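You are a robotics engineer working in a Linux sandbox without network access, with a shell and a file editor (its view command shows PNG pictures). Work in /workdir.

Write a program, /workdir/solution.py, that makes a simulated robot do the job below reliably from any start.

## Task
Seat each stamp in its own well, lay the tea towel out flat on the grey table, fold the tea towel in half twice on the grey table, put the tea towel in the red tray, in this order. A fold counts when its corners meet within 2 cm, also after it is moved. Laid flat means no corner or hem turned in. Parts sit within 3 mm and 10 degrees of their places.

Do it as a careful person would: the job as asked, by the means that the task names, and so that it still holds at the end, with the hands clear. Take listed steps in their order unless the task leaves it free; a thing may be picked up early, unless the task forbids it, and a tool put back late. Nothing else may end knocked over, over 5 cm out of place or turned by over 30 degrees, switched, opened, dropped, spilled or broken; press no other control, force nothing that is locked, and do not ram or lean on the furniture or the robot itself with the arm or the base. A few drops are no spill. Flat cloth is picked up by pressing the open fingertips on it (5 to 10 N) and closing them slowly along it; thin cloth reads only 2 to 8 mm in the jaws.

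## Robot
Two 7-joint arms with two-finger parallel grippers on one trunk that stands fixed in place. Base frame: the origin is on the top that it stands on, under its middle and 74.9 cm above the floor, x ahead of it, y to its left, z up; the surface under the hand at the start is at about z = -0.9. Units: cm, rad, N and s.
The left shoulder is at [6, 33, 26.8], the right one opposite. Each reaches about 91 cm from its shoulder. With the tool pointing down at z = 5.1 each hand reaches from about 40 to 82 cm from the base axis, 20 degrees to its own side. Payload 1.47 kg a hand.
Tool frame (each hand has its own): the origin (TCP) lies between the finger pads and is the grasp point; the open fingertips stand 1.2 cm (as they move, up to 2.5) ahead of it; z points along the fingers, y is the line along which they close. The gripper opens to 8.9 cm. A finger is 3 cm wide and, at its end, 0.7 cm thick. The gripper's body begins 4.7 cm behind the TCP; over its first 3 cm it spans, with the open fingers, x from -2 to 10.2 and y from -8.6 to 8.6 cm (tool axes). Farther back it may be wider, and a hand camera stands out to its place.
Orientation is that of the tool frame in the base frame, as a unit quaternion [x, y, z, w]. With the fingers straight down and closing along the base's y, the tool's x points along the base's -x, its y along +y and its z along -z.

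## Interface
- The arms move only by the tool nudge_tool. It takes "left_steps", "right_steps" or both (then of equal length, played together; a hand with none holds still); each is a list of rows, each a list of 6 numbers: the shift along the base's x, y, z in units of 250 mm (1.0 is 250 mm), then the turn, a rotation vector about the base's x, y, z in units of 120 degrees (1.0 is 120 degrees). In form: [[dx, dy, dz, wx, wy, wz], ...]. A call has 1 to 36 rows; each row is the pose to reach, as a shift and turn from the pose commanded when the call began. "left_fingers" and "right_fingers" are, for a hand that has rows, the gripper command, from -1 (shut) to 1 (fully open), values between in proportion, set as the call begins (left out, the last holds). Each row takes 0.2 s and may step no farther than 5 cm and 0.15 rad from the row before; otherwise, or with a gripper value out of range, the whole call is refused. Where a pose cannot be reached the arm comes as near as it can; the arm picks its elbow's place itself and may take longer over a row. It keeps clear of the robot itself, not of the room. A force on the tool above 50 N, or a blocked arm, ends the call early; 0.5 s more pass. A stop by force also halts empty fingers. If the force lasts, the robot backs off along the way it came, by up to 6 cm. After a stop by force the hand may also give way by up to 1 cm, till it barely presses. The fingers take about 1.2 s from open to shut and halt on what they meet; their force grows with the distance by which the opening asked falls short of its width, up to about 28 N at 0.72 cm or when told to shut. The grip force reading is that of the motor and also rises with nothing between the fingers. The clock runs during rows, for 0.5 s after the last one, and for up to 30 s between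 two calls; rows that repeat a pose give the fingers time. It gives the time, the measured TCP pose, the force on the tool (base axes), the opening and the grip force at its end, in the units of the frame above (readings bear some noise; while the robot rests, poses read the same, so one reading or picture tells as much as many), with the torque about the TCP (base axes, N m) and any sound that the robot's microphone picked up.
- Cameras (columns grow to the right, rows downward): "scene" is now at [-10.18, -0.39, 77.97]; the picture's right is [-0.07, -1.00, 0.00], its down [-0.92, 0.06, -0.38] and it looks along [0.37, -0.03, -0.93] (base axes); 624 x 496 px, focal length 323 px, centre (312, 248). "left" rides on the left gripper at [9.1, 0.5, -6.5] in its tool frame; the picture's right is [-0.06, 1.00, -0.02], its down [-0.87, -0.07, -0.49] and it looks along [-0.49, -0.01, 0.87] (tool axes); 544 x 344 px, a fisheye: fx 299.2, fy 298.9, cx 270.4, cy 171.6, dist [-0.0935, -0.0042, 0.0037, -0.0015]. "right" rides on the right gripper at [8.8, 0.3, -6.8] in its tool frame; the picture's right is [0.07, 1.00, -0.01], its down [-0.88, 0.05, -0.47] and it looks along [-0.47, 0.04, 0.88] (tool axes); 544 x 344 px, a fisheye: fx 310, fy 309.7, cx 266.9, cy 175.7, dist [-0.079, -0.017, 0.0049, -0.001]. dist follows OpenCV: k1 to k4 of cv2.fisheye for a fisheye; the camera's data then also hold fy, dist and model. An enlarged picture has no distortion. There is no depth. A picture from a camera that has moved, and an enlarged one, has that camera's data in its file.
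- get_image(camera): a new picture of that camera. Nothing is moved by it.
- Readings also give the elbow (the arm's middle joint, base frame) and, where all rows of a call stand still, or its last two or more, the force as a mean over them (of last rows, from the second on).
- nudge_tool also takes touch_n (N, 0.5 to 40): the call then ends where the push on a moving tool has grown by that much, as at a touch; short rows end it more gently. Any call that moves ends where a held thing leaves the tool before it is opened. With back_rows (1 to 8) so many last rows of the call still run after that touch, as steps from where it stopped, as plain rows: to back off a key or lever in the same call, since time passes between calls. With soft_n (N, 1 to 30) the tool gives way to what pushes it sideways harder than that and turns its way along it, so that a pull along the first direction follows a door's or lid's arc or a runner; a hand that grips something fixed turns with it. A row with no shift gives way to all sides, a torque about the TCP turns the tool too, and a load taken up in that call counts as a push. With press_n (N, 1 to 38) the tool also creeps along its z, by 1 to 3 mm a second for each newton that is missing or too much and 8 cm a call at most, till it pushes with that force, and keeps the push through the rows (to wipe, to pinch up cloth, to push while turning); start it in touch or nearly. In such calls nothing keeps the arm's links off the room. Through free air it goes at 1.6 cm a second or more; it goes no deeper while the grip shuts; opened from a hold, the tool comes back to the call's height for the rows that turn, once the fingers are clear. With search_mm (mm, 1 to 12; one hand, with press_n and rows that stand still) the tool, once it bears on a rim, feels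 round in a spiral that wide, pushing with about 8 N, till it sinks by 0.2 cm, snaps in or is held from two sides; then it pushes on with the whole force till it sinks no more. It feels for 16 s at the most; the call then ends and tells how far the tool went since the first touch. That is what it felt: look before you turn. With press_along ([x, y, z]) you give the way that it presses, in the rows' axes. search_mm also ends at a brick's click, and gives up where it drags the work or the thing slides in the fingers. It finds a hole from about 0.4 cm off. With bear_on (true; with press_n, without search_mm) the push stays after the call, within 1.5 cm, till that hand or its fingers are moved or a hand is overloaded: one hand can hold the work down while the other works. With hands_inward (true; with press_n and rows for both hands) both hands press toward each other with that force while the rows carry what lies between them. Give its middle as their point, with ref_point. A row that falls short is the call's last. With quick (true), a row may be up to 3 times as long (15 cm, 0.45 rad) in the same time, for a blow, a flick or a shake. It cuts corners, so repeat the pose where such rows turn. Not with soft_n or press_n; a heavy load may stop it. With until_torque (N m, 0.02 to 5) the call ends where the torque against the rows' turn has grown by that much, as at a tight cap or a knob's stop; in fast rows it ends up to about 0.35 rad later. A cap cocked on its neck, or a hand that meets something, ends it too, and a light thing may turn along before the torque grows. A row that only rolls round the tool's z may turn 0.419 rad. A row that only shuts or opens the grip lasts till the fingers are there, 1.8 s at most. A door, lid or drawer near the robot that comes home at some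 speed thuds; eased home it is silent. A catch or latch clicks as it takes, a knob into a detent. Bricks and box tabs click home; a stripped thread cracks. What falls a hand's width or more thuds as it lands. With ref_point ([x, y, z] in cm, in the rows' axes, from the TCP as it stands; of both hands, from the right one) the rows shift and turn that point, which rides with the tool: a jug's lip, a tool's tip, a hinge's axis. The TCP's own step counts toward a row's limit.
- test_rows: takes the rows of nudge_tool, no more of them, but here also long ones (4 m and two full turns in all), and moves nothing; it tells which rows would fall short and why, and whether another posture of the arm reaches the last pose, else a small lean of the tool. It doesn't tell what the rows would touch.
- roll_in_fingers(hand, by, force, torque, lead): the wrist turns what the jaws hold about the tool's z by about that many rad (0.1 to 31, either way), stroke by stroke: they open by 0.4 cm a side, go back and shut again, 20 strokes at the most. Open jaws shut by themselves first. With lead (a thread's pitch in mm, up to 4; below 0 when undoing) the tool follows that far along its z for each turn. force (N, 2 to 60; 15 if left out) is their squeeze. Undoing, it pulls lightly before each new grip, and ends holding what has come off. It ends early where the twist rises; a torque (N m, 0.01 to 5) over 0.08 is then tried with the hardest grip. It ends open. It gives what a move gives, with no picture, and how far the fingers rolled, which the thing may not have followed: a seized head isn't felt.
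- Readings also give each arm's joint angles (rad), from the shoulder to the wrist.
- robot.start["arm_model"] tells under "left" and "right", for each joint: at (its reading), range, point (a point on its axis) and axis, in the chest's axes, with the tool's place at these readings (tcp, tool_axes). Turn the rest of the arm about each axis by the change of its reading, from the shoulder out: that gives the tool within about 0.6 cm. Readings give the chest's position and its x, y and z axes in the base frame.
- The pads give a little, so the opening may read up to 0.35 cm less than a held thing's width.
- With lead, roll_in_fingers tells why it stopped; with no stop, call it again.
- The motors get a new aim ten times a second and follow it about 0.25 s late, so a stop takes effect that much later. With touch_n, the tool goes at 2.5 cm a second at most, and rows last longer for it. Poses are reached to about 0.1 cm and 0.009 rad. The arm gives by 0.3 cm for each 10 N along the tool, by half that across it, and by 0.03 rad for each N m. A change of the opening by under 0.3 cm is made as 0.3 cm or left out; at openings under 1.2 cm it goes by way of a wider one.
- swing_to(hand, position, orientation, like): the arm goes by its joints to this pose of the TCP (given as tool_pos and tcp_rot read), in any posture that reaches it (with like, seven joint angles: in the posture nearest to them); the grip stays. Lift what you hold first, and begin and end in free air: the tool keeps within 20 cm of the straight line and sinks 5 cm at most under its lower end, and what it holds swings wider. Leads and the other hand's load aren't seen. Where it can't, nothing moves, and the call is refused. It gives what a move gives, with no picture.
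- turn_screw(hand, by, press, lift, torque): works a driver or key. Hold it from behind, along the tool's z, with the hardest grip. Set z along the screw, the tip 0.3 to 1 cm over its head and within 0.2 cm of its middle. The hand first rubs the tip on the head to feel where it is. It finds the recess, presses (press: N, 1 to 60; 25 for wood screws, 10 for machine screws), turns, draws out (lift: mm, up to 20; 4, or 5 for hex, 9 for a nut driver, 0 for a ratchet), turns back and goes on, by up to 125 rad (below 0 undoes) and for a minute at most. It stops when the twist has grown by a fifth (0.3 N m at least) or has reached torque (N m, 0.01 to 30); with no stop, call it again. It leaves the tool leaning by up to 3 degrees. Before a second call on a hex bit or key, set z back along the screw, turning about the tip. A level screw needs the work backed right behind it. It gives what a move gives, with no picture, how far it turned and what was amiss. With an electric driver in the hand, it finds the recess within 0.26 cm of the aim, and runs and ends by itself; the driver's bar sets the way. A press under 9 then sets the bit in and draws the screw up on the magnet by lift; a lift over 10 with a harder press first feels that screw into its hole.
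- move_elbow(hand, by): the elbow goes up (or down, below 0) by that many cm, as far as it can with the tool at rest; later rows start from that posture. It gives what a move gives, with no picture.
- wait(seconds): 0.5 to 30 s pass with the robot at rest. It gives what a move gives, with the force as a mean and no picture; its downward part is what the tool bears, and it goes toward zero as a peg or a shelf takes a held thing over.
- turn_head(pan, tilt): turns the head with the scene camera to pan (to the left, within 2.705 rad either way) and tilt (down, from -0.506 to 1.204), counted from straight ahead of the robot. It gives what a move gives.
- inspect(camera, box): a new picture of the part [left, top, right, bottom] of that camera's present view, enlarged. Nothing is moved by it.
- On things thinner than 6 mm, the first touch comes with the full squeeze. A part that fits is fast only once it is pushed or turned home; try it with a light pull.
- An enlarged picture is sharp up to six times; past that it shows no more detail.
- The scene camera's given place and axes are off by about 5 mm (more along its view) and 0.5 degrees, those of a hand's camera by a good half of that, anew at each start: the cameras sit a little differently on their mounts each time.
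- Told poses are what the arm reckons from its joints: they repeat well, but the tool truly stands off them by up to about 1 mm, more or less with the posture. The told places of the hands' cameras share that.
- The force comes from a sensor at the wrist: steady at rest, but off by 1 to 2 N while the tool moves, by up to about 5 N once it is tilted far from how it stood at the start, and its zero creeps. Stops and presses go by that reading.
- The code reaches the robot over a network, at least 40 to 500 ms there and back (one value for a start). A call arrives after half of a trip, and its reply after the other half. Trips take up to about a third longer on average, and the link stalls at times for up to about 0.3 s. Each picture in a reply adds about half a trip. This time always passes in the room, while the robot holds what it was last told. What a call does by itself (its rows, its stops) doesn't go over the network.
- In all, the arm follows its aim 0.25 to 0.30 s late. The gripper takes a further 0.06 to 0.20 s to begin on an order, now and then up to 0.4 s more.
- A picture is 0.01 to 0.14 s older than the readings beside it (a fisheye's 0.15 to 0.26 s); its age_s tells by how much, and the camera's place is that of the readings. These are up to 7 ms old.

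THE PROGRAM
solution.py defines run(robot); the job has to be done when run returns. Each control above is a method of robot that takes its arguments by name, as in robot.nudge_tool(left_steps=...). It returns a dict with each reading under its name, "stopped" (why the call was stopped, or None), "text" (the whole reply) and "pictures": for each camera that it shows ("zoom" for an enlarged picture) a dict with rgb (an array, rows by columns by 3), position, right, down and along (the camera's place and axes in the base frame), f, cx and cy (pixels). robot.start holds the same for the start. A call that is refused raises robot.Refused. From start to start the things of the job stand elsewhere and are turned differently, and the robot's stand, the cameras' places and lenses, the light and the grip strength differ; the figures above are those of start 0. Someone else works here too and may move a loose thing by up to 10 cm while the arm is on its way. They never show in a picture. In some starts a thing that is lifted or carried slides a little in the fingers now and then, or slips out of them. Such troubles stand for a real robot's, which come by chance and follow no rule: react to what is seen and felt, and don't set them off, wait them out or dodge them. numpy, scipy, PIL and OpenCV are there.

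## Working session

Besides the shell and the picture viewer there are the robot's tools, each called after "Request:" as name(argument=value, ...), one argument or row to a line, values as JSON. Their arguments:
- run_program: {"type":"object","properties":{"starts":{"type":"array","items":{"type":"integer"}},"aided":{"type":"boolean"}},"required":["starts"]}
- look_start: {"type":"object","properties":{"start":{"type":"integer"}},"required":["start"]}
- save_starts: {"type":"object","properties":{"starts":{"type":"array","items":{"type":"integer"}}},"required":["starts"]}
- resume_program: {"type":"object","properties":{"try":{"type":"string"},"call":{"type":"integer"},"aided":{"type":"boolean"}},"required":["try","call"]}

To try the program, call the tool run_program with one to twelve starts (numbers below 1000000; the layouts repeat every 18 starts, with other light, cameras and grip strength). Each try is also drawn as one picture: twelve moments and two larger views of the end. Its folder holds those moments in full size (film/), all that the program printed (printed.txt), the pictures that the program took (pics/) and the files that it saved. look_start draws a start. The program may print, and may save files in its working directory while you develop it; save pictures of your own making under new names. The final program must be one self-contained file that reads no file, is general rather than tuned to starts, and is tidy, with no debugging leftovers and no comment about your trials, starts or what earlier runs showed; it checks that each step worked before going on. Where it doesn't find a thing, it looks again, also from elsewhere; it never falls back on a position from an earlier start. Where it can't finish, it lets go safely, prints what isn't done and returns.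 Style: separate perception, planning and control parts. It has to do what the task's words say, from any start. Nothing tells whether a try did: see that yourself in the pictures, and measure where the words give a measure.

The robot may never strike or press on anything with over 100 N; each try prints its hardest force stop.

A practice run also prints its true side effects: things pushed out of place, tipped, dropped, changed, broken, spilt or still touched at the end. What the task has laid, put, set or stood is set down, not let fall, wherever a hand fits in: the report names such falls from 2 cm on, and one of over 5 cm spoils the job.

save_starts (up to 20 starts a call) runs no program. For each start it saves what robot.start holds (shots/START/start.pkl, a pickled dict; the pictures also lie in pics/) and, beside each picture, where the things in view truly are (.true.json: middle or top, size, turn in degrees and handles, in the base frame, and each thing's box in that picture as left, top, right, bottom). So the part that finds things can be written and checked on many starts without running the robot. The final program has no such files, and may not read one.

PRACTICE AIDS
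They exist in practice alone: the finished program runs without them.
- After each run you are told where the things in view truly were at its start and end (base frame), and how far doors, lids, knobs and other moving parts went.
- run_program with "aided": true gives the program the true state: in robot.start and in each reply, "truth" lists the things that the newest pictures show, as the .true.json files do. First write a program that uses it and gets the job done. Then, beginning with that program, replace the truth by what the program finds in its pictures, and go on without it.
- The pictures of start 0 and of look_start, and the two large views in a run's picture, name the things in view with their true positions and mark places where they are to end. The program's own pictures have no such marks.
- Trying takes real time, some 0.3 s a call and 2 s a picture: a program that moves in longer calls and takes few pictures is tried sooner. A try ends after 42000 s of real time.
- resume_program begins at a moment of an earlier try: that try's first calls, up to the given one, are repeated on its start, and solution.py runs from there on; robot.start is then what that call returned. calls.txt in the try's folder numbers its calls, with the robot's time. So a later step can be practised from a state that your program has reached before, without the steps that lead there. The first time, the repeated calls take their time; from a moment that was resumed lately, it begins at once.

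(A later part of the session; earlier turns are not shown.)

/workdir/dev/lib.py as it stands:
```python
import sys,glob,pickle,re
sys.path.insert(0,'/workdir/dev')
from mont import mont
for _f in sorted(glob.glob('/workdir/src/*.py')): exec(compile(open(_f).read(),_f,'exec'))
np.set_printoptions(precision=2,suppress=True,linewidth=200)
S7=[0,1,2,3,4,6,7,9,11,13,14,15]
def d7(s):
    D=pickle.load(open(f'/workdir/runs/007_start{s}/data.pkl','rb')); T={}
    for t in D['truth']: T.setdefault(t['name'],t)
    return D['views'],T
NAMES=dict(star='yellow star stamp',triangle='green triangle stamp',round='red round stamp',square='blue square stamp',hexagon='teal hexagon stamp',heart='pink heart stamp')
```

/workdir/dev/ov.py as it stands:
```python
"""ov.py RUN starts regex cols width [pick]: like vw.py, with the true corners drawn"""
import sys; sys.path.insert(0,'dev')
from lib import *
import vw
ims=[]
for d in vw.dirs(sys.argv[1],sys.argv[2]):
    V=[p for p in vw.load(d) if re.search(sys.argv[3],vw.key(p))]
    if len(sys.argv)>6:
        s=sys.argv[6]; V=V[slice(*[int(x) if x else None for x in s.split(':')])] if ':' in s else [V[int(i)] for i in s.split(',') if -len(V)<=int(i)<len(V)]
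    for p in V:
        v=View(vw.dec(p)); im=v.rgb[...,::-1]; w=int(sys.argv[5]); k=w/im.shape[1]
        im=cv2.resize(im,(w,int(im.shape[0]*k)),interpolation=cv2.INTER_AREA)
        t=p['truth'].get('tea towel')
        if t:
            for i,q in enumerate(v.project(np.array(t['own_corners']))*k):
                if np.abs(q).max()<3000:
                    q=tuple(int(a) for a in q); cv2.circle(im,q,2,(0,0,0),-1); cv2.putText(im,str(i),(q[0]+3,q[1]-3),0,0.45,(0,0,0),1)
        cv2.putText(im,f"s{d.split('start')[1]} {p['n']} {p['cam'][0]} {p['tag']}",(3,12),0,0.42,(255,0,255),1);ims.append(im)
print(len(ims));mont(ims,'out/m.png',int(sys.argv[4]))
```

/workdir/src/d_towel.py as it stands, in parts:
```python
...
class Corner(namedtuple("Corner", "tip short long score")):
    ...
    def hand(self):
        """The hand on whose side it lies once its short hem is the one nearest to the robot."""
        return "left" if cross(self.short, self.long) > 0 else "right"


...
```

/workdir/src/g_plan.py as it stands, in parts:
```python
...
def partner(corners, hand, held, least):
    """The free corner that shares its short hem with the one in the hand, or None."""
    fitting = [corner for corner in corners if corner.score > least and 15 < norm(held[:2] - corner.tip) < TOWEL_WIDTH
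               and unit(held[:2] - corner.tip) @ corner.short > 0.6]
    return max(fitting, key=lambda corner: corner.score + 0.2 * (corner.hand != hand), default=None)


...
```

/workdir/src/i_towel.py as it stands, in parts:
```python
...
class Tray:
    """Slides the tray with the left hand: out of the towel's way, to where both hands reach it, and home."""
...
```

Request:
run_program(
  starts=[0,1,2,3,4,5,6,7,8,9,10,11],
  aided=true,
)

```text
start 0: the program ran to its end; ended at 325 s after 190 calls; force stops 0; side effects: gift tray was pushed out of place; tea towel is still touched; picture: runs/023_start0/film.png
truly, at the start (base frame, cm): yellow star stamp middle [43.3, -37.0, 1.5], turned -107.0 degrees; green triangle stamp middle [55.4, -27.8, 0.9], turned 21.0 degrees; red round stamp middle [46.7, -48.6, 1.5], turned -44.0 degrees; blue square stamp middle [51.2, -38.5, 1.5], turned 173.0 degrees; teal hexagon stamp middle [43.4, -27.2, 1.2], turned -131.0 degrees; pink heart stamp middle [43.1, -43.0, 1.5], turned -142.0 degrees; tea towel middle [33.8, -5.0, 1.4], its own corners [[20.1, -6.8, -0.8], [34.8, -9.8, -0.8], [43.3, 0.2, -0.8], [29.3, -6.7, 5.5]], 21% lying open; grey table top [21.6, -2.6, -0.9], turned -93.0 degrees; red tray top [43.3, 22.5, -0.5], turned -76.0 degrees; grey project board middle [39.6, -37.8, -0.4], turned 75.0 degrees; wooden stamp holder middle [33.4, -36.2, 0.4], turned 75.0 degrees; red tray middle [43.3, 22.5, 0.6], turned 104.0 degrees
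truly, at the end (base frame, cm): yellow star stamp middle [43.3, -37.0, 1.5], turned -107.0 degrees; green triangle stamp middle [55.4, -27.8, 0.9], turned 21.0 degrees; red round stamp middle [46.7, -48.6, 1.5], turned -44.0 degrees; blue square stamp middle [51.2, -38.5, 1.5], turned 173.0 degrees; teal hexagon stamp middle [43.4, -27.2, 1.2], turned -131.0 degrees; pink heart stamp middle [43.1, -43.0, 1.5], turned -142.0 degrees; tea towel middle [37.5, 1.4, -0.6], its own corners [[24.0, -8.9, -0.8], [24.5, -9.7, -0.8], [50.4, -9.5, -0.2], [50.4, -9.0, -0.8]], 46% lying open; grey table top [21.6, -2.6, -0.9], turned -93.0 degrees; red tray top [43.1, 37.4, -0.5], turned -76.0 degrees; red tray middle [43.1, 37.4, 0.6], turned 104.0 degrees; wooden stamp holder middle [33.4, -36.2, 0.4], turned 75.0 degrees; grey project board middle [39.6, -37.8, -0.4], turned 75.0 degrees

start 1: the program crashed; ended at 175 s after 104 calls; force stops 0; side effects: gift tray was pushed out of place; tea towel is still touched; picture: runs/023_start1/film.png
truly, at the start (base frame, cm): yellow star stamp middle [42.1, -38.3, 2.0], turned 102.0 degrees; green triangle stamp middle [56.6, -28.7, 1.4], turned -71.0 degrees; red round stamp middle [44.3, -45.3, 2.0], turned 54.0 degrees; blue square stamp middle [47.6, -29.3, 2.0], turned 0.0 degrees; teal hexagon stamp middle [41.4, -30.6, 2.0], turned 18.0 degrees; pink heart stamp middle [54.4, -41.9, 2.0], turned 113.0 degrees; tea towel middle [36.3, 5.9, 1.3], its own corners [[22.9, 2.3, -0.5], [39.0, 1.6, -0.5], [46.1, 12.9, -0.5], [31.4, 5.8, 3.9]], 23% lying open; grey table top [19.7, -2.9, -0.6], turned -90.0 degrees; red tray top [38.5, 32.2, -0.2], turned -90.0 degrees; wooden stamp holder middle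 [32.7, -39.7, 1.1], turned 102.0 degrees; grey project board middle [39.2, -38.3, -0.1], turned 102.0 degrees; red tray middle [38.5, 32.2, 0.8], turned 90.0 degrees
truly, at the end (base frame, cm): yellow star stamp middle [42.1, -38.3, 2.0], turned 102.0 degrees; green triangle stamp middle [56.6, -28.7, 1.4], turned -71.0 degrees; red round stamp middle [44.3, -45.3, 2.0], turned 54.0 degrees; blue square stamp middle [47.6, -29.3, 2.0], turned 0.0 degrees; teal hexagon stamp middle [41.4, -30.6, 2.0], turned 18.0 degrees; pink heart stamp middle [54.4, -41.9, 2.0], turned 113.0 degrees; tea towel middle [56.0, -1.7, 1.8], its own corners [[53.6, -17.0, 7.6], [48.7, 12.9, -0.5], [45.7, 13.6, 0.9], [48.6, -11.4, -0.4]], 25% lying open; grey table top [19.7, -2.9, -0.6], turned -90.0 degrees; red tray top [38.5, 38.3, -0.2], turned -90.0 degrees; red tray middle [38.5, 38.3, 0.8], turned 90.0 degrees; grey project board middle [39.2, -38.3, -0.1], turned 102.0 degrees; wooden stamp holder middle [32.7, -39.7, 1.1], turned 102.0 degrees
Traceback (most recent call last):
  File "solution.py", line 1680, in run
    sp._take_short_hem(); sp._lay_down()
    ~~~~~~~~~~~~~~~~~~^^
  File "solution.py", line 1440, in _take_short_hem
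    raise Setback("no short hem was found")
<run_path>.Setback: no short hem was found

start 2: the program crashed; ended at 177 s after 109 calls; force stops 0; side effects: tea towel is still touched; picture: runs/023_start2/film.png
truly, at the start (base frame, cm): yellow star stamp middle [49.7, -34.0, 2.2], turned 21.0 degrees; green triangle stamp middle [58.6, -19.7, 1.9], turned 123.0 degrees; red round stamp middle [49.4, -40.4, 2.2], turned -21.0 degrees; blue square stamp middle [57.6, -31.6, 2.2], turned -57.0 degrees; teal hexagon stamp middle [51.3, -19.8, 1.9], turned -162.0 degrees; pink heart stamp middle [59.4, -39.6, 2.2], turned 71.0 degrees; tea towel middle [39.2, 2.0, 1.4], its own corners [[27.4, -6.5, -0.3], [43.1, -2.3, -0.3], [45.6, 11.1, -0.3], [32.5, 9.3, -0.1]], 27% lying open; grey table top [21.4, 0.0, -0.4], turned -84.0 degrees; red tray top [35.9, 33.0, 0.0], turned -75.0 degrees; wooden stamp holder middle [37.9, -35.3, 0.9], turned 105.0 degrees; grey project board middle [44.7, -33.5, 0.1], turned 105.0 degrees; red tray middle [35.9, 33.0, 1.0], turned 105.0 degrees
truly, at the end (base frame, cm): yellow star stamp middle [49.7, -34.0, 2.2], turned 21.0 degrees; green triangle stamp middle [58.6, -19.7, 1.9], turned 123.0 degrees; red round stamp middle [49.4, -40.4, 2.2], turned -21.0 degrees; blue square stamp middle [57.6, -31.6, 2.2], turned -57.0 degrees; teal hexagon stamp middle [51.3, -19.8, 1.9], turned -163.0 degrees; pink heart stamp middle [59.4, -39.6, 2.2], turned 71.0 degrees; tea towel middle [55.7, -2.1, 1.7], its own corners [[54.3, -21.6, 10.0], [50.1, 11.8, -0.3], [46.5, 13.3, 0.2], [43.8, -6.6, -0.3]], 32% lying open; grey table top [21.4, 0.0, -0.4], turned -84.0 degrees; red tray top [36.0, 37.9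, 0.0], turned -75.0 degrees; grey project board middle [44.7, -33.5, 0.1], turned 105.0 degrees; wooden stamp holder middle [37.9, -35.3, 0.9], turned 105.0 degrees; red tray middle [36.0, 37.9, 1.0], turned 105.0 degrees
Traceback (most recent call last):
  File "solution.py", line 1680, in run
    sp._take_short_hem(); sp._lay_down()
    ~~~~~~~~~~~~~~~~~~^^
  File "solution.py", line 1440, in _take_short_hem
    raise Setback("no short hem was found")
<run_path>.Setback: no short hem was found

start 3: the program crashed; ended at 68 s after 49 calls; force stops 0; side effects: gift tray was pushed out of place; tea towel is still touched; picture: runs/023_start3/film.png
truly, at the start (base frame, cm): yellow star stamp middle [42.0, -31.4, 2.3], turned 24.0 degrees; green triangle stamp middle [45.5, -36.9, 2.3], turned -91.0 degrees; red round stamp middle [42.4, -50.4, 2.0], turned -88.0 degrees; blue square stamp middle [41.7, -42.7, 2.3], turned 169.0 degrees; teal hexagon stamp middle [51.8, -30.4, 2.3], turned -17.0 degrees; pink heart stamp middle [49.0, -47.4, 2.3], turned 177.0 degrees; tea towel middle [38.0, -3.7, 1.7], its own corners [[25.7, -9.8, -0.1], [41.3, -8.3, -0.1], [44.9, 5.1, -0.1], [31.4, 1.8, 0.3]], 26% lying open; grey table top [17.4, -5.0, -0.2], turned -89.0 degrees; red tray top [36.5, 29.9, 0.2], turned -86.0 degrees; grey project board middle [38.0, -38.6, 0.3], turned 89.0 degrees; wooden stamp holder middle [31.7, -38.5, 1.3], turned 89.0 degrees; red tray middle [36.5, 29.9, 1.3], turned 94.0 degrees
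truly, at the end (base frame, cm): yellow star stamp middle [42.0, -31.4, 2.3], turned 24.0 degrees; green triangle stamp middle [45.5, -36.9, 2.3], turned -91.0 degrees; red round stamp middle [42.4, -50.4, 2.0], turned -88.0 degrees; blue square stamp middle [41.7, -42.7, 2.3], turned 169.0 degrees; teal hexagon stamp middle [51.8, -30.4, 2.3], turned -17.0 degrees; pink heart stamp middle [49.0, -47.4, 2.3], turned 177.0 degrees; tea towel middle [36.6, -6.9, 1.8], its own corners [[27.9, -13.0, 6.0], [40.7, -10.8, -0.1], [44.1, 3.6, -0.1], [29.4, 0.5, 0.2]], 27% lying open; grey table top [17.4, -5.0, -0.2], turned -89.0 degrees; red tray top [36.5, 35.4, 0.2], turned -86.0 degrees; wooden stamp holder middle [31.7, -38.5, 1.3], turned 89.0 degrees; grey project board middle [38.0, -38.6, 0.3], turned 89.0 degrees; red tray middle [36.5, 35.4, 1.3], turned 94.0 degrees
Traceback (most recent call last):
  File "solution.py", line 1680, in run
    sp._take_short_hem(); sp._lay_down()
    ~~~~~~~~~~~~~~~~~~^^
  File "solution.py", line 1425, in _take_short_hem
    self._take(other, loose_end(outline, corners, self.arms.position(hand)), np.pi)
    ~~~~~~~~~~^^^^^^^^^^^^^^^^^^^^^^^^^^^^^^^^^^^^^^^^^^^^^^^^^^^^^^^^^^^^^^^^^^^^^
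  File "solution.py", line 1452, in _take
    raise Setback("the corner has moved")
<run_path>.Setback: the corner has moved

start 4: the program crashed; ended at 210 s after 106 calls; force stops 0; side effects: gift tray was pushed out of place; tea towel is still touched; picture: runs/023_start4/film.png
truly, at the start (base frame, cm): yellow star stamp middle [41.8, -48.9, 1.9], turned 172.0 degrees; green triangle stamp middle [41.2, -27.4, 2.3], turned 42.0 degrees; red round stamp middle [43.4, -41.4, 2.3], turned -165.0 degrees; blue square stamp middle [54.6, -38.5, 2.3], turned -65.0 degrees; teal hexagon stamp middle [54.2, -28.6, 2.3], turned -143.0 degrees; pink heart stamp middle [55.2, -47.7, 1.7], turned -115.0 degrees; tea towel middle [38.8, -6.3, 1.9], its own corners [[24.3, -9.8, 0.0], [41.5, -11.2, 0.0], [48.3, 0.5, 0.0], [35.0, -0.5, 0.1]], 23% lying open; grey table top [22.4, -1.8, -0.1], turned -94.0 degrees; red tray top [41.0, 23.9, 0.3], turned -87.0 degrees; wooden stamp holder middle [32.8, -37.4, 1.2], turned 94.0 degrees; grey project board middle [40.0, -36.9, 0.4], turned 94.0 degrees; red tray middle [41.0, 23.9, 1.4], turned 93.0 degrees
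truly, at the end (base frame, cm): yellow star stamp middle [41.8, -48.9, 1.9], turned 172.0 degrees; green triangle stamp middle [41.2, -27.4, 2.3], turned 42.0 degrees; red round stamp middle [43.4, -41.4, 2.3], turned -165.0 degrees; blue square stamp middle [54.6, -38.5, 2.3], turned -65.0 degrees; teal hexagon stamp middle [54.2, -28.6, 2.3], turned -143.0 degrees; pink heart stamp middle [55.2, -47.7, 1.7], turned -115.0 degrees; tea towel middle [57.7, -4.9, 1.6], its own corners [[56.0, -22.7, 9.6], [43.2, 2.6, 0.5], [53.3, 12.3, 1.4], [45.9, -8.8, 0.0]], 40% lying open; grey table top [22.4, -1.8, -0.1], turned -94.0 degrees; red tray top [41.0, 34.5, 0.3], turned -87.0 degrees; red tray middle [41.0, 34.5, 1.4], turned 93.0 degrees; grey project board middle [40.0, -36.9, 0.4], turned 94.0 degrees; wooden stamp holder middle [32.8, -37.4, 1.2], turned 94.0 degrees
Traceback (most recent call last):
  File "solution.py", line 1680, in run
    sp._take_short_hem(); sp._lay_down()
    ~~~~~~~~~~~~~~~~~~^^
  File "solution.py", line 1438, in _take_short_hem
    self._take(other, second)
    ~~~~~~~~~~^^^^^^^^^^^^^^^
  File "solution.py", line 1448, in _take
    self.arms.move({hand: pose(13)}, opening=PINCH_OPENING)
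    ~~~~~~~~~~~~~~^^^^^^^^^^^^^^^^^^^^^^^^^^^^^^^^^^^^^^^^^
  File "solution.py", line 1628, in _move
    s = _move0(self, routes, *a, **k)
  File "solution.py", line 271, in move
    self._mind_hands(rows)
    ~~~~~~~~~~~~~~~~^^^^^^
  File "solution.py", line 265, in _mind_hands
    raise Setback("the hands would meet")
<run_path>.Setback: the hands would meet

start 5: the program crashed; ended at 165 s after 104 calls; force stops 0; side effects: gift tray was pushed out of place; tea towel is still touched; picture: runs/023_start5/film.png
truly, at the start (base frame, cm): yellow star stamp middle [42.9, -33.9, 1.7], turned 98.0 degrees; green triangle stamp middle [46.4, -44.1, 1.7], turned -27.0 degrees; red round stamp middle [44.5, -38.9, 1.7], turned 155.0 degrees; blue square stamp middle [51.3, -44.1, 1.7], turned 30.0 degrees; teal hexagon stamp middle [52.2, -35.2, 1.7], turned 96.0 degrees; pink heart stamp middle [54.3, -46.7, 1.7], turned -57.0 degrees; tea towel middle [31.9, -6.5, 0.9], its own corners [[17.9, -12.1, -0.9], [33.5, -11.4, -0.8], [42.2, 0.8, -0.9], [24.5, -0.9, -0.7]], 26% lying open; grey table top [18.4, -6.3, -0.9], turned -90.0 degrees; red tray top [38.6, 23.5, -0.5], turned -103.0 degrees; wooden stamp holder middle [31.3, -43.0, 0.8], turned 105.0 degrees; grey project board middle [38.4, -41.1, -0.4], turned 105.0 degrees; red tray middle [38.6, 23.5, 0.6], turned 77.0 degrees
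truly, at the end (base frame, cm): yellow star stamp middle [42.9, -33.9, 1.7], turned 98.0 degrees; green triangle stamp middle [46.4, -44.1, 1.7], turned -27.0 degrees; red round stamp middle [44.5, -38.9, 1.7], turned 155.0 degrees; blue square stamp middle [51.3, -44.1, 1.7], turned 30.0 degrees; teal hexagon stamp middle [52.2, -35.2, 1.7], turned 96.0 degrees; pink heart stamp middle [54.3, -46.7, 1.7], turned -57.0 degrees; tea towel middle [51.6, -3.7, 0.4], its own corners [[52.7, -22.7, 8.6], [45.5, 9.4, -0.8], [51.3, 14.5, 1.0], [39.1, -13.2, -0.8]], 46% lying open; grey table top [18.4, -6.3, -0.9], turned -90.0 degrees; red tray top [38.6, 37.4, -0.5], turned -103.0 degrees; red tray middle [38.6, 37.4, 0.6], turned 77.0 degrees; grey project board middle [38.4, -41.1, -0.4], turned 105.0 degrees; wooden stamp holder middle [31.3, -43.0, 0.8], turned 105.0 degrees; dauber middle [44.9, 66.9, 1.7], turned -90.0 degrees
Traceback (most recent call last):
  File "solution.py", line 1680, in run
    sp._take_short_hem(); sp._lay_down()
    ~~~~~~~~~~~~~~~~~~^^
  File "solution.py", line 1440, in _take_short_hem
    raise Setback("no short hem was found")
<run_path>.Setback: no short hem was found

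start 6: the program crashed; ended at 202 s after 106 calls; force stops 0; side effects: gift tray was pushed out of place; tea towel is still touched; picture: runs/023_start6/film.png
truly, at the start (base frame, cm): yellow star stamp middle [47.5, -40.0, 1.9], turned -80.0 degrees; green triangle stamp middle [55.0, -26.3, 1.3], turned 37.0 degrees; red round stamp middle [44.9, -45.6, 1.9], turned 6.0 degrees; blue square stamp middle [44.5, -35.4, 1.9], turned -171.0 degrees; teal hexagon stamp middle [42.0, -25.0, 1.3], turned -167.0 degrees; pink heart stamp middle [54.6, -47.6, 1.3], turned -46.0 degrees; tea towel middle [36.6, 2.1, 1.5], its own corners [[22.9, -2.1, -0.5], [39.3, -3.5, -0.5], [46.2, 9.2, -0.5], [30.8, 5.6, -0.5]], 24% lying open; grey table top [21.7, -0.2, -0.6], turned -93.0 degrees; red tray top [41.6, 27.7, -0.2], turned -78.0 degrees; wooden stamp holder middle [33.4, -35.4, 1.1], turned 80.0 degrees; grey project board middle [39.9, -36.3, 0.0], turned 80.0 degrees; red tray middle [41.6, 27.7, 0.9], turned 102.0 degrees
truly, at the end (base frame, cm): yellow star stamp middle [47.5, -40.0, 1.9], turned -80.0 degrees; green triangle stamp middle [55.0, -26.3, 1.3], turned 37.0 degrees; red round stamp middle [44.9, -45.6, 1.9], turned 6.0 degrees; blue square stamp middle [44.5, -35.4, 1.9], turned -171.0 degrees; teal hexagon stamp middle [42.0, -25.0, 1.3], turned -167.0 degrees; pink heart stamp middle [54.6, -47.6, 1.3], turned -46.0 degrees; tea towel middle [55.6, -4.6, 1.7], its own corners [[54.5, -21.0, 7.7], [55.3, 12.4, 0.4], [49.2, 15.6, -0.5], [46.4, -17.4, -0.5]], 32% lying open; grey table top [21.7, -0.2, -0.6], turned -93.0 degrees; red tray top [41.6, 38.2, -0.2], turned -78.0 degrees; red tray middle [41.6,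 38.2, 0.9], turned 102.0 degrees; grey project board middle [39.9, -36.3, 0.0], turned 80.0 degrees; wooden stamp holder middle [33.4, -35.4, 1.1], turned 80.0 degrees
Traceback (most recent call last):
  File "solution.py", line 1680, in run
    sp._take_short_hem(); sp._lay_down()
    ~~~~~~~~~~~~~~~~~~^^
  File "solution.py", line 1440, in _take_short_hem
    raise Setback("no short hem was found")
<run_path>.Setback: no short hem was found

start 7: the program crashed; ended at 77 s after 49 calls; force stops 0; side effects: gift tray was pushed out of place; tea towel is still touched; picture: runs/023_start7/film.png
truly, at the start (base frame, cm): yellow star stamp middle [44.3, -30.9, 1.7], turned -177.0 degrees; green triangle stamp middle [55.9, -26.2, 1.0], turned 146.0 degrees; red round stamp middle [43.6, -37.9, 1.7], turned -130.0 degrees; blue square stamp middle [54.2, -35.8, 1.7], turned 77.0 degrees; teal hexagon stamp middle [44.0, -42.8, 1.7], turned 8.0 degrees; pink heart stamp middle [51.0, -41.9, 1.7], turned 76.0 degrees; tea towel middle [31.4, -1.1, 1.5], its own corners [[18.7, -6.5, -0.7], [34.2, -5.1, -0.7], [39.2, 7.2, -0.7], [26.7, 3.7, -0.7]], 20% lying open; grey table top [20.1, -3.5, -0.8], turned -87.0 degrees; red tray top [39.9, 23.5, -0.4], turned -104.0 degrees; wooden stamp holder middle [33.4, -39.0, 0.5], turned 98.0 degrees; grey project board middle [40.4, -38.0, -0.2], turned 98.0 degrees; red tray middle [39.9, 23.5, 0.6], turned 76.0 degrees
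truly, at the end (base frame, cm): yellow star stamp middle [44.3, -30.9, 1.7], turned -177.0 degrees; green triangle stamp middle [55.9, -26.2, 1.0], turned 146.0 degrees; red round stamp middle [43.6, -37.9, 1.7], turned -130.0 degrees; blue square stamp middle [54.2, -35.8, 1.7], turned 77.0 degrees; teal hexagon stamp middle [44.0, -42.8, 1.7], turned 8.0 degrees; pink heart stamp middle [51.0, -41.9, 1.7], turned 76.0 degrees; tea towel middle [29.6, -5.4, 1.1], its own corners [[21.2, -6.4, 5.1], [33.9, -7.5, -0.7], [38.8, 7.1, -0.5], [25.4, -0.1, -0.7]], 21% lying open; grey table top [20.1, -3.5, -0.8], turned -87.0 degrees; red tray top [40.0, 37.9, -0.4], turned -103.0 degrees; wooden stamp holder middle [33.4, -39.0, 0.5], turned 98.0 degrees; red tray middle [40.0, 37.9, 0.6], turned 77.0 degrees; grey project board middle [40.4, -38.0, -0.2], turned 98.0 degrees
Traceback (most recent call last):
  File "solution.py", line 1680, in run
    sp._take_short_hem(); sp._lay_down()
    ~~~~~~~~~~~~~~~~~~^^
  File "solution.py", line 1425, in _take_short_hem
    self._take(other, loose_end(outline, corners, self.arms.position(hand)), np.pi)
    ~~~~~~~~~~^^^^^^^^^^^^^^^^^^^^^^^^^^^^^^^^^^^^^^^^^^^^^^^^^^^^^^^^^^^^^^^^^^^^^
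  File "solution.py", line 1452, in _take
    raise Setback("the corner has moved")
<run_path>.Setback: the corner has moved

start 8: the program crashed; ended at 179 s after 106 calls; force stops 0; side effects: gift tray was pushed out of place; tea towel is still touched; picture: runs/023_start8/film.png
truly, at the start (base frame, cm): yellow star stamp middle [42.7, -35.4, 2.4], turned 15.0 degrees; green triangle stamp middle [50.7, -36.9, 2.4], turned -59.0 degrees; red round stamp middle [40.7, -50.2, 2.4], turned 71.0 degrees; blue square stamp middle [52.8, -48.7, 2.4], turned -66.0 degrees; teal hexagon stamp middle [52.9, -41.2, 2.4], turned -31.0 degrees; pink heart stamp middle [42.9, -42.4, 2.4], turned 65.0 degrees; tea towel middle [35.5, -10.5, 1.9], its own corners [[22.3, -14.1, -0.1], [34.6, -16.2, 0.0], [44.3, -2.9, -0.1], [31.0, -3.8, 0.0]], 21% lying open; grey table top [21.2, -6.4, -0.2], turned -93.0 degrees; red tray top [42.2, 23.5, 0.2], turned -103.0 degrees; wooden stamp holder middle [32.5, -41.5, 1.5], turned 87.0 degrees; grey project board middle [39.6, -41.9, 0.3], turned 87.0 degrees; red tray middle [42.2, 23.5, 1.2], turned 77.0 degrees
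truly, at the end (base frame, cm): yellow star stamp middle [42.7, -35.4, 2.4], turned 15.0 degrees; green triangle stamp middle [50.7, -36.9, 2.4], turned -59.0 degrees; red round stamp middle [40.7, -50.2, 2.4], turned 71.0 degrees; blue square stamp middle [52.8, -48.7, 2.4], turned -66.0 degrees; teal hexagon stamp middle [52.9, -41.2, 2.4], turned -31.0 degrees; pink heart stamp middle [42.9, -42.4, 2.4], turned 65.0 degrees; tea towel middle [56.8, -6.1, 2.7], its own corners [[55.2, -21.2, 10.3], [47.5, 5.7, -0.1], [47.5, 13.7, 0.0], [48.3, -20.2, -0.1]], 35% lying open; grey table top [21.2, -6.4, -0.2], turned -93.0 degrees; red tray top [42.3, 38.2, 0.2], turned -102.0 degrees; red tray middle [42.3, 38.2, 1.2], turned 78.0 degrees; grey project board middle [39.6, -41.9, 0.3], turned 87.0 degrees; wooden stamp holder middle [32.5, -41.5, 1.5], turned 87.0 degrees; dauber middle [52.4, 64.9, 2.5], turned -93.0 degrees
Traceback (most recent call last):
  File "solution.py", line 1680, in run
    sp._take_short_hem(); sp._lay_down()
    ~~~~~~~~~~~~~~~~~~^^
  File "solution.py", line 1440, in _take_short_hem
    raise Setback("no short hem was found")
<run_path>.Setback: no short hem was found

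start 9: the program ran to its end; ended at 456 s after 234 calls; force stops 0; side effects: tea towel is still touched; picture: runs/023_start9/film.png
truly, at the start (base frame, cm): yellow star stamp middle [48.2, -24.7, 2.1], turned 135.0 degrees; green triangle stamp middle [41.2, -26.3, 2.1], turned -85.0 degrees; red round stamp middle [41.3, -38.6, 2.1], turned -21.0 degrees; blue square stamp middle [48.0, -33.7, 2.1], turned 98.0 degrees; teal hexagon stamp middle [44.2, -20.2, 1.9], turned 154.0 degrees; pink heart stamp middle [51.8, -38.6, 2.1], turned 177.0 degrees; tea towel middle [40.8, 6.3, 1.6], its own corners [[27.7, 0.5, -0.3], [43.6, 2.3, -0.3], [49.1, 14.1, -0.3], [34.0, 6.7, 1.8]], 21% lying open; grey table top [19.3, 3.1, -0.4], turned -90.0 degrees; red tray top [42.4, 31.9, 0.0], turned -87.0 degrees; grey project board middle [38.2, -31.7, 0.2], turned 92.0 degrees; wooden stamp holder middle [31.3, -31.9, 1.0], turned 92.0 degrees; red tray middle [42.4, 31.9, 1.1], turned 93.0 degrees
truly, at the end (base frame, cm): yellow star stamp middle [48.2, -24.7, 2.1], turned 135.0 degrees; green triangle stamp middle [41.2, -26.3, 2.1], turned -85.0 degrees; red round stamp middle [41.3, -38.6, 2.1], turned -21.0 degrees; blue square stamp middle [48.0, -33.7, 2.1], turned 98.0 degrees; teal hexagon stamp middle [44.2, -20.2, 1.9], turned 154.0 degrees; pink heart stamp middle [51.8, -38.6, 2.1], turned 177.0 degrees; tea towel middle [38.5, 2.4, 0.0], its own corners [[22.9, -6.2, -0.3], [25.6, -10.8, -0.3], [54.2, -8.2, -0.3], [52.9, -6.5, -0.3]], 50% lying open; grey table top [19.3, 3.1, -0.4], turned -90.0 degrees; red tray top [42.4, 35.2, 0.0], turned -87.0 degrees; red tray middle [42.4, 35.2, 1.1], turned 93.0 degrees; grey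 project board middle [38.2, -31.7, 0.2], turned 92.0 degrees; wooden stamp holder middle [31.3, -31.9, 1.0], turned 92.0 degrees

start 10: the program crashed; ended at 219 s after 107 calls; force stops 0; side effects: tea towel is still touched; picture: runs/023_start10/film.png
truly, at the start (base frame, cm): yellow star stamp middle [60.6, -44.5, 1.6], turned 72.0 degrees; green triangle stamp middle [60.0, -30.2, 1.6], turned -23.0 degrees; red round stamp middle [51.4, -46.2, 1.6], turned -124.0 degrees; blue square stamp middle [57.8, -39.1, 1.6], turned -34.0 degrees; teal hexagon stamp middle [52.4, -29.2, 1.6], turned -177.0 degrees; pink heart stamp middle [49.3, -36.0, 1.6], turned 121.0 degrees; tea towel middle [38.3, -5.8, 1.1], its own corners [[25.5, -11.7, -0.7], [41.1, -10.2, -0.7], [46.4, 2.0, -0.7], [30.9, -7.3, 2.4]], 23% lying open; grey table top [23.0, -2.7, -0.8], turned -86.0 degrees; red tray top [43.1, 31.4, -0.4], turned -85.0 degrees; wooden stamp holder middle [38.4, -35.7, 0.4], turned 86.0 degrees; grey project board middle [45.7, -36.2, -0.3], turned 86.0 degrees
truly, at the end (base frame, cm): yellow star stamp middle [60.6, -44.5, 1.6], turned 72.0 degrees; green triangle stamp middle [60.0, -30.2, 1.6], turned -23.0 degrees; red round stamp middle [51.4, -46.2, 1.6], turned -124.0 degrees; blue square stamp middle [57.8, -39.1, 1.6], turned -34.0 degrees; teal hexagon stamp middle [52.4, -29.2, 1.6], turned -177.0 degrees; pink heart stamp middle [49.3, -36.0, 1.6], turned 121.0 degrees; tea towel middle [56.3, -3.0, 1.5], its own corners [[55.9, -19.7, 9.5], [56.8, 13.3, -0.2], [45.5, 16.5, -0.7], [46.7, -19.2, -0.7]], 39% lying open; grey table top [23.0, -2.7, -0.8], turned -86.0 degrees; red tray top [43.1, 35.3, -0.4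], turned -85.0 degrees; grey project board middle [45.7, -36.2, -0.3], turned 86.0 degrees; red tray middle [43.1, 35.3, 0.8], turned 95.0 degrees; wooden stamp holder middle [38.4, -35.7, 0.4], turned 86.0 degrees
Traceback (most recent call last):
  File "solution.py", line 1680, in run
    sp._take_short_hem(); sp._lay_down()
    ~~~~~~~~~~~~~~~~~~^^
  File "solution.py", line 1440, in _take_short_hem
    raise Setback("no short hem was found")
<run_path>.Setback: no short hem was found

start 11: the program crashed; ended at 184 s after 104 calls; force stops 0; side effects: gift tray was pushed out of place; tea towel is still touched; picture: runs/023_start11/film.png
truly, at the start (base frame, cm): yellow star stamp middle [49.7, -28.1, 1.8], turned -87.0 degrees; green triangle stamp middle [57.1, -26.5, 1.2], turned -95.0 degrees; red round stamp middle [53.4, -33.3, 1.8], turned -140.0 degrees; blue square stamp middle [58.0, -39.8, 1.5], turned -6.0 degrees; teal hexagon stamp middle [45.0, -46.0, 1.8], turned -116.0 degrees; pink heart stamp middle [52.8, -46.5, 1.8], turned -138.0 degrees; tea towel middle [40.4, 1.9, 1.1], its own corners [[26.6, -3.9, -0.8], [42.4, -3.5, -0.8], [48.3, 9.5, -0.8], [38.3, 7.2, -0.8]], 24% lying open; grey table top [21.0, -2.4, -0.9], turned -89.0 degrees; red tray top [40.6, 27.5, -0.5], turned -88.0 degrees; grey project board middle [40.6, -37.6, -0.4], turned 97.0 degrees; wooden stamp holder middle [33.3, -38.5, 0.7], turned 97.0 degrees; red tray middle [40.6, 27.5, 0.6], turned 92.0 degrees
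truly, at the end (base frame, cm): yellow star stamp middle [49.7, -28.1, 1.8], turned -87.0 degrees; green triangle stamp middle [57.1, -26.5, 1.2], turned -95.0 degrees; red round stamp middle [53.4, -33.3, 1.8], turned -140.0 degrees; blue square stamp middle [58.0, -39.8, 1.5], turned -6.0 degrees; teal hexagon stamp middle [45.0, -46.0, 1.8], turned -116.0 degrees; pink heart stamp middle [52.8, -46.5, 1.8], turned -138.0 degrees; tea towel middle [54.3, -4.7, 1.1], its own corners [[52.6, -24.0, 8.7], [45.9, 6.4, 0.3], [51.1, 11.7, 0.0], [42.0, -13.0, -0.8]], 42% lying open; grey table top [21.0, -2.4, -0.9], turned -89.0 degrees; red tray top [40.5, 35.1, -0.5], turned -87.0 degrees; grey project board middle [40.6, -37.6, -0.4], turned 97.0 degrees; red tray middle [40.5, 35.1, 0.6], turned 93.0 degrees; wooden stamp holder middle [33.3, -38.5, 0.7], turned 97.0 degrees
Traceback (most recent call last):
  File "solution.py", line 1680, in run
    sp._take_short_hem(); sp._lay_down()
    ~~~~~~~~~~~~~~~~~~^^
  File "solution.py", line 1440, in _take_short_hem
    raise Setback("no short hem was found")
<run_path>.Setback: no short hem was found
```

```bash
cd /workdir
for s in 0 9; do grep "SPAN\|SHEET\|RUB\|TWO\|SETB\|STOP\|SHORT" runs/023_start$s/log.txt | sed 's/SHEET.*sides/SHEET/' | cut -c1-170; done; grep -h SPAN runs/023_start{1,2,4,5,6,8,10,11}/log.txt | awk '{printf "%s ", $4}'; python3 dev/ov.py 23 1,2,4,5,6,8,10,11 "scene look" 4 480 -2:; python3 - <<'E'
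import cv2,numpy as np
im=cv2.imread('/workdir/out/m.png'); h=im.shape[0]//4
cv2.imwrite('/workdir/out/m.png',np.vstack([im[i*h:i*h+170] for i in range(4)]))
E
```

```text
[64 t=101] SPAN 47.0
[88 t=143]   STOP stopped in row 2 (left hand): the held thing left the tool; the commanded pose is now the measured one
[88 t=143] SETBACK stopped in row 2 (left hand): the held thing left the tool; the commanded pose is now the measured one ['shift', '_move', 'move']
[101 t=164] SPAN 25.6
[113 t=191] SHEET [41.62 29.43 43.8  31.4 ] skew 1.56 gaps [0.14 1.08 0.1  1.45] dent 1.21
[134 t=226] SHEET [41.54 31.91 42.91 31.61] skew 0.97 gaps [0.26 0.88 0.03 0.25] dent 1.27
[144 t=245] SHEET [42.33 31.73 43.47 31.94] skew -0.15 gaps [0.19 0.34 0.2  0.33] dent 0.57
[162 t=286] SHEET [31.5  22.25 31.95 21.68] skew 1.09 gaps [0.21 0.34 0.64 0.26] dent 0.29
[172 t=301] TWO 4.5 10 1 z 2.58 x [21.7 21.9 52.8 52.8] gather [ 1.9  2.  -1.4 -1.4] left [ 1.2  1.2 -0.8 -0.8]
[181 t=315] TWO 4.5 25 1 z 2.49 x [23.1 23.4 52.  52. ] gather [ 1.8  1.9 -0.4 -0.4] left [ 1.3  1.3 -0.4 -0.4]
[190 t=324] TWO 4.5 4 1 z 2.62 x [24.3 24.6 51.4 51.4] gather [ 1.3  1.7 -2.1 -2. ] left [-0.3 -0.1 -1.  -1. ]
[61 t=114] SPAN 44.4
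[89 t=173] SPAN 44.6
[116 t=229] SPAN 26.0
[128 t=258] SHEET [42.7  30.16 42.29 31.32] skew 2.19 gaps [0.86 1.29 0.85 1.12] dent 0.95
[149 t=299] SHEET [42.24 30.92 41.8  32.71] skew 2.75 gaps [2.04 0.21 0.28 0.22] dent 2.02
[151 t=305] RUB 0 2.04081988727924
[169 t=336] SHEET [42.95 30.65 40.03 35.14] skew 5.33 gaps [2.45 0.14 0.15 0.04] dent 2.89
[178 t=357] SHEET [43.34 30.38 39.99 31.03] skew 0.26 gaps [0.3  0.34 0.36 0.01] dent 0.49
[198 t=403] SHEET [30.85 23.53 33.22 20.8 ] skew 1.12 gaps [0.11 0.23 1.74 0.13] dent 1.47
[208 t=422] TWO 4.5 25 1 z 2.47 x [23.3 25.1 55.  53.4] gather [ 1.9  2.3 -1.4 -1.2] left [ 1.   1.2 -1.3 -1.1]
[217 t=434] TWO 4.5 4 1 z 2.52 x [24.2 26.  53.7 52.3] gather [ 0.9  1.9 -1.5 -1.4] left [-1.  -0.4  0.2  0.2]
[234 t=455] TWO 4.5 10 9 z 2.54 x [23.2 25.7 54.  52.6] gather [ 1.5  2.2 -1.5 -1.2] left [-0.3 -0.1  0.2  0.3]
44.9 42.5 49.1 44.8 47.1 47.0 47.1 47.0 43.4 43.4 44.6 45.1 44.4 40.8 44.2 49.3 16
```

View /workdir/out/m.png

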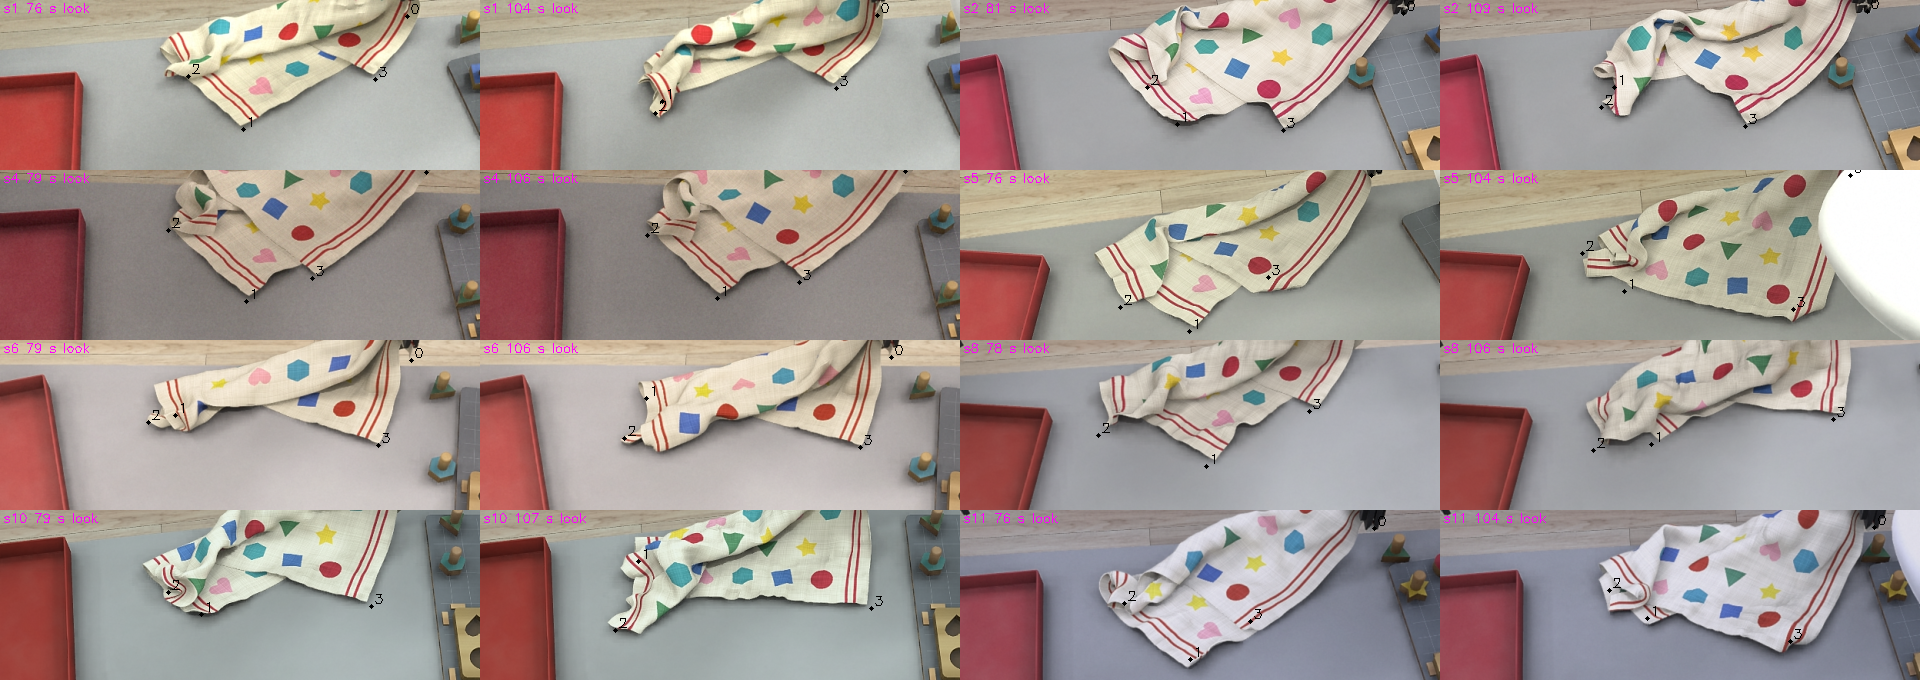

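```bash
cd /workdir
python3 dev/ov.py 23 0,9 "measure|rubbed" 6 320
```

```text
11
```

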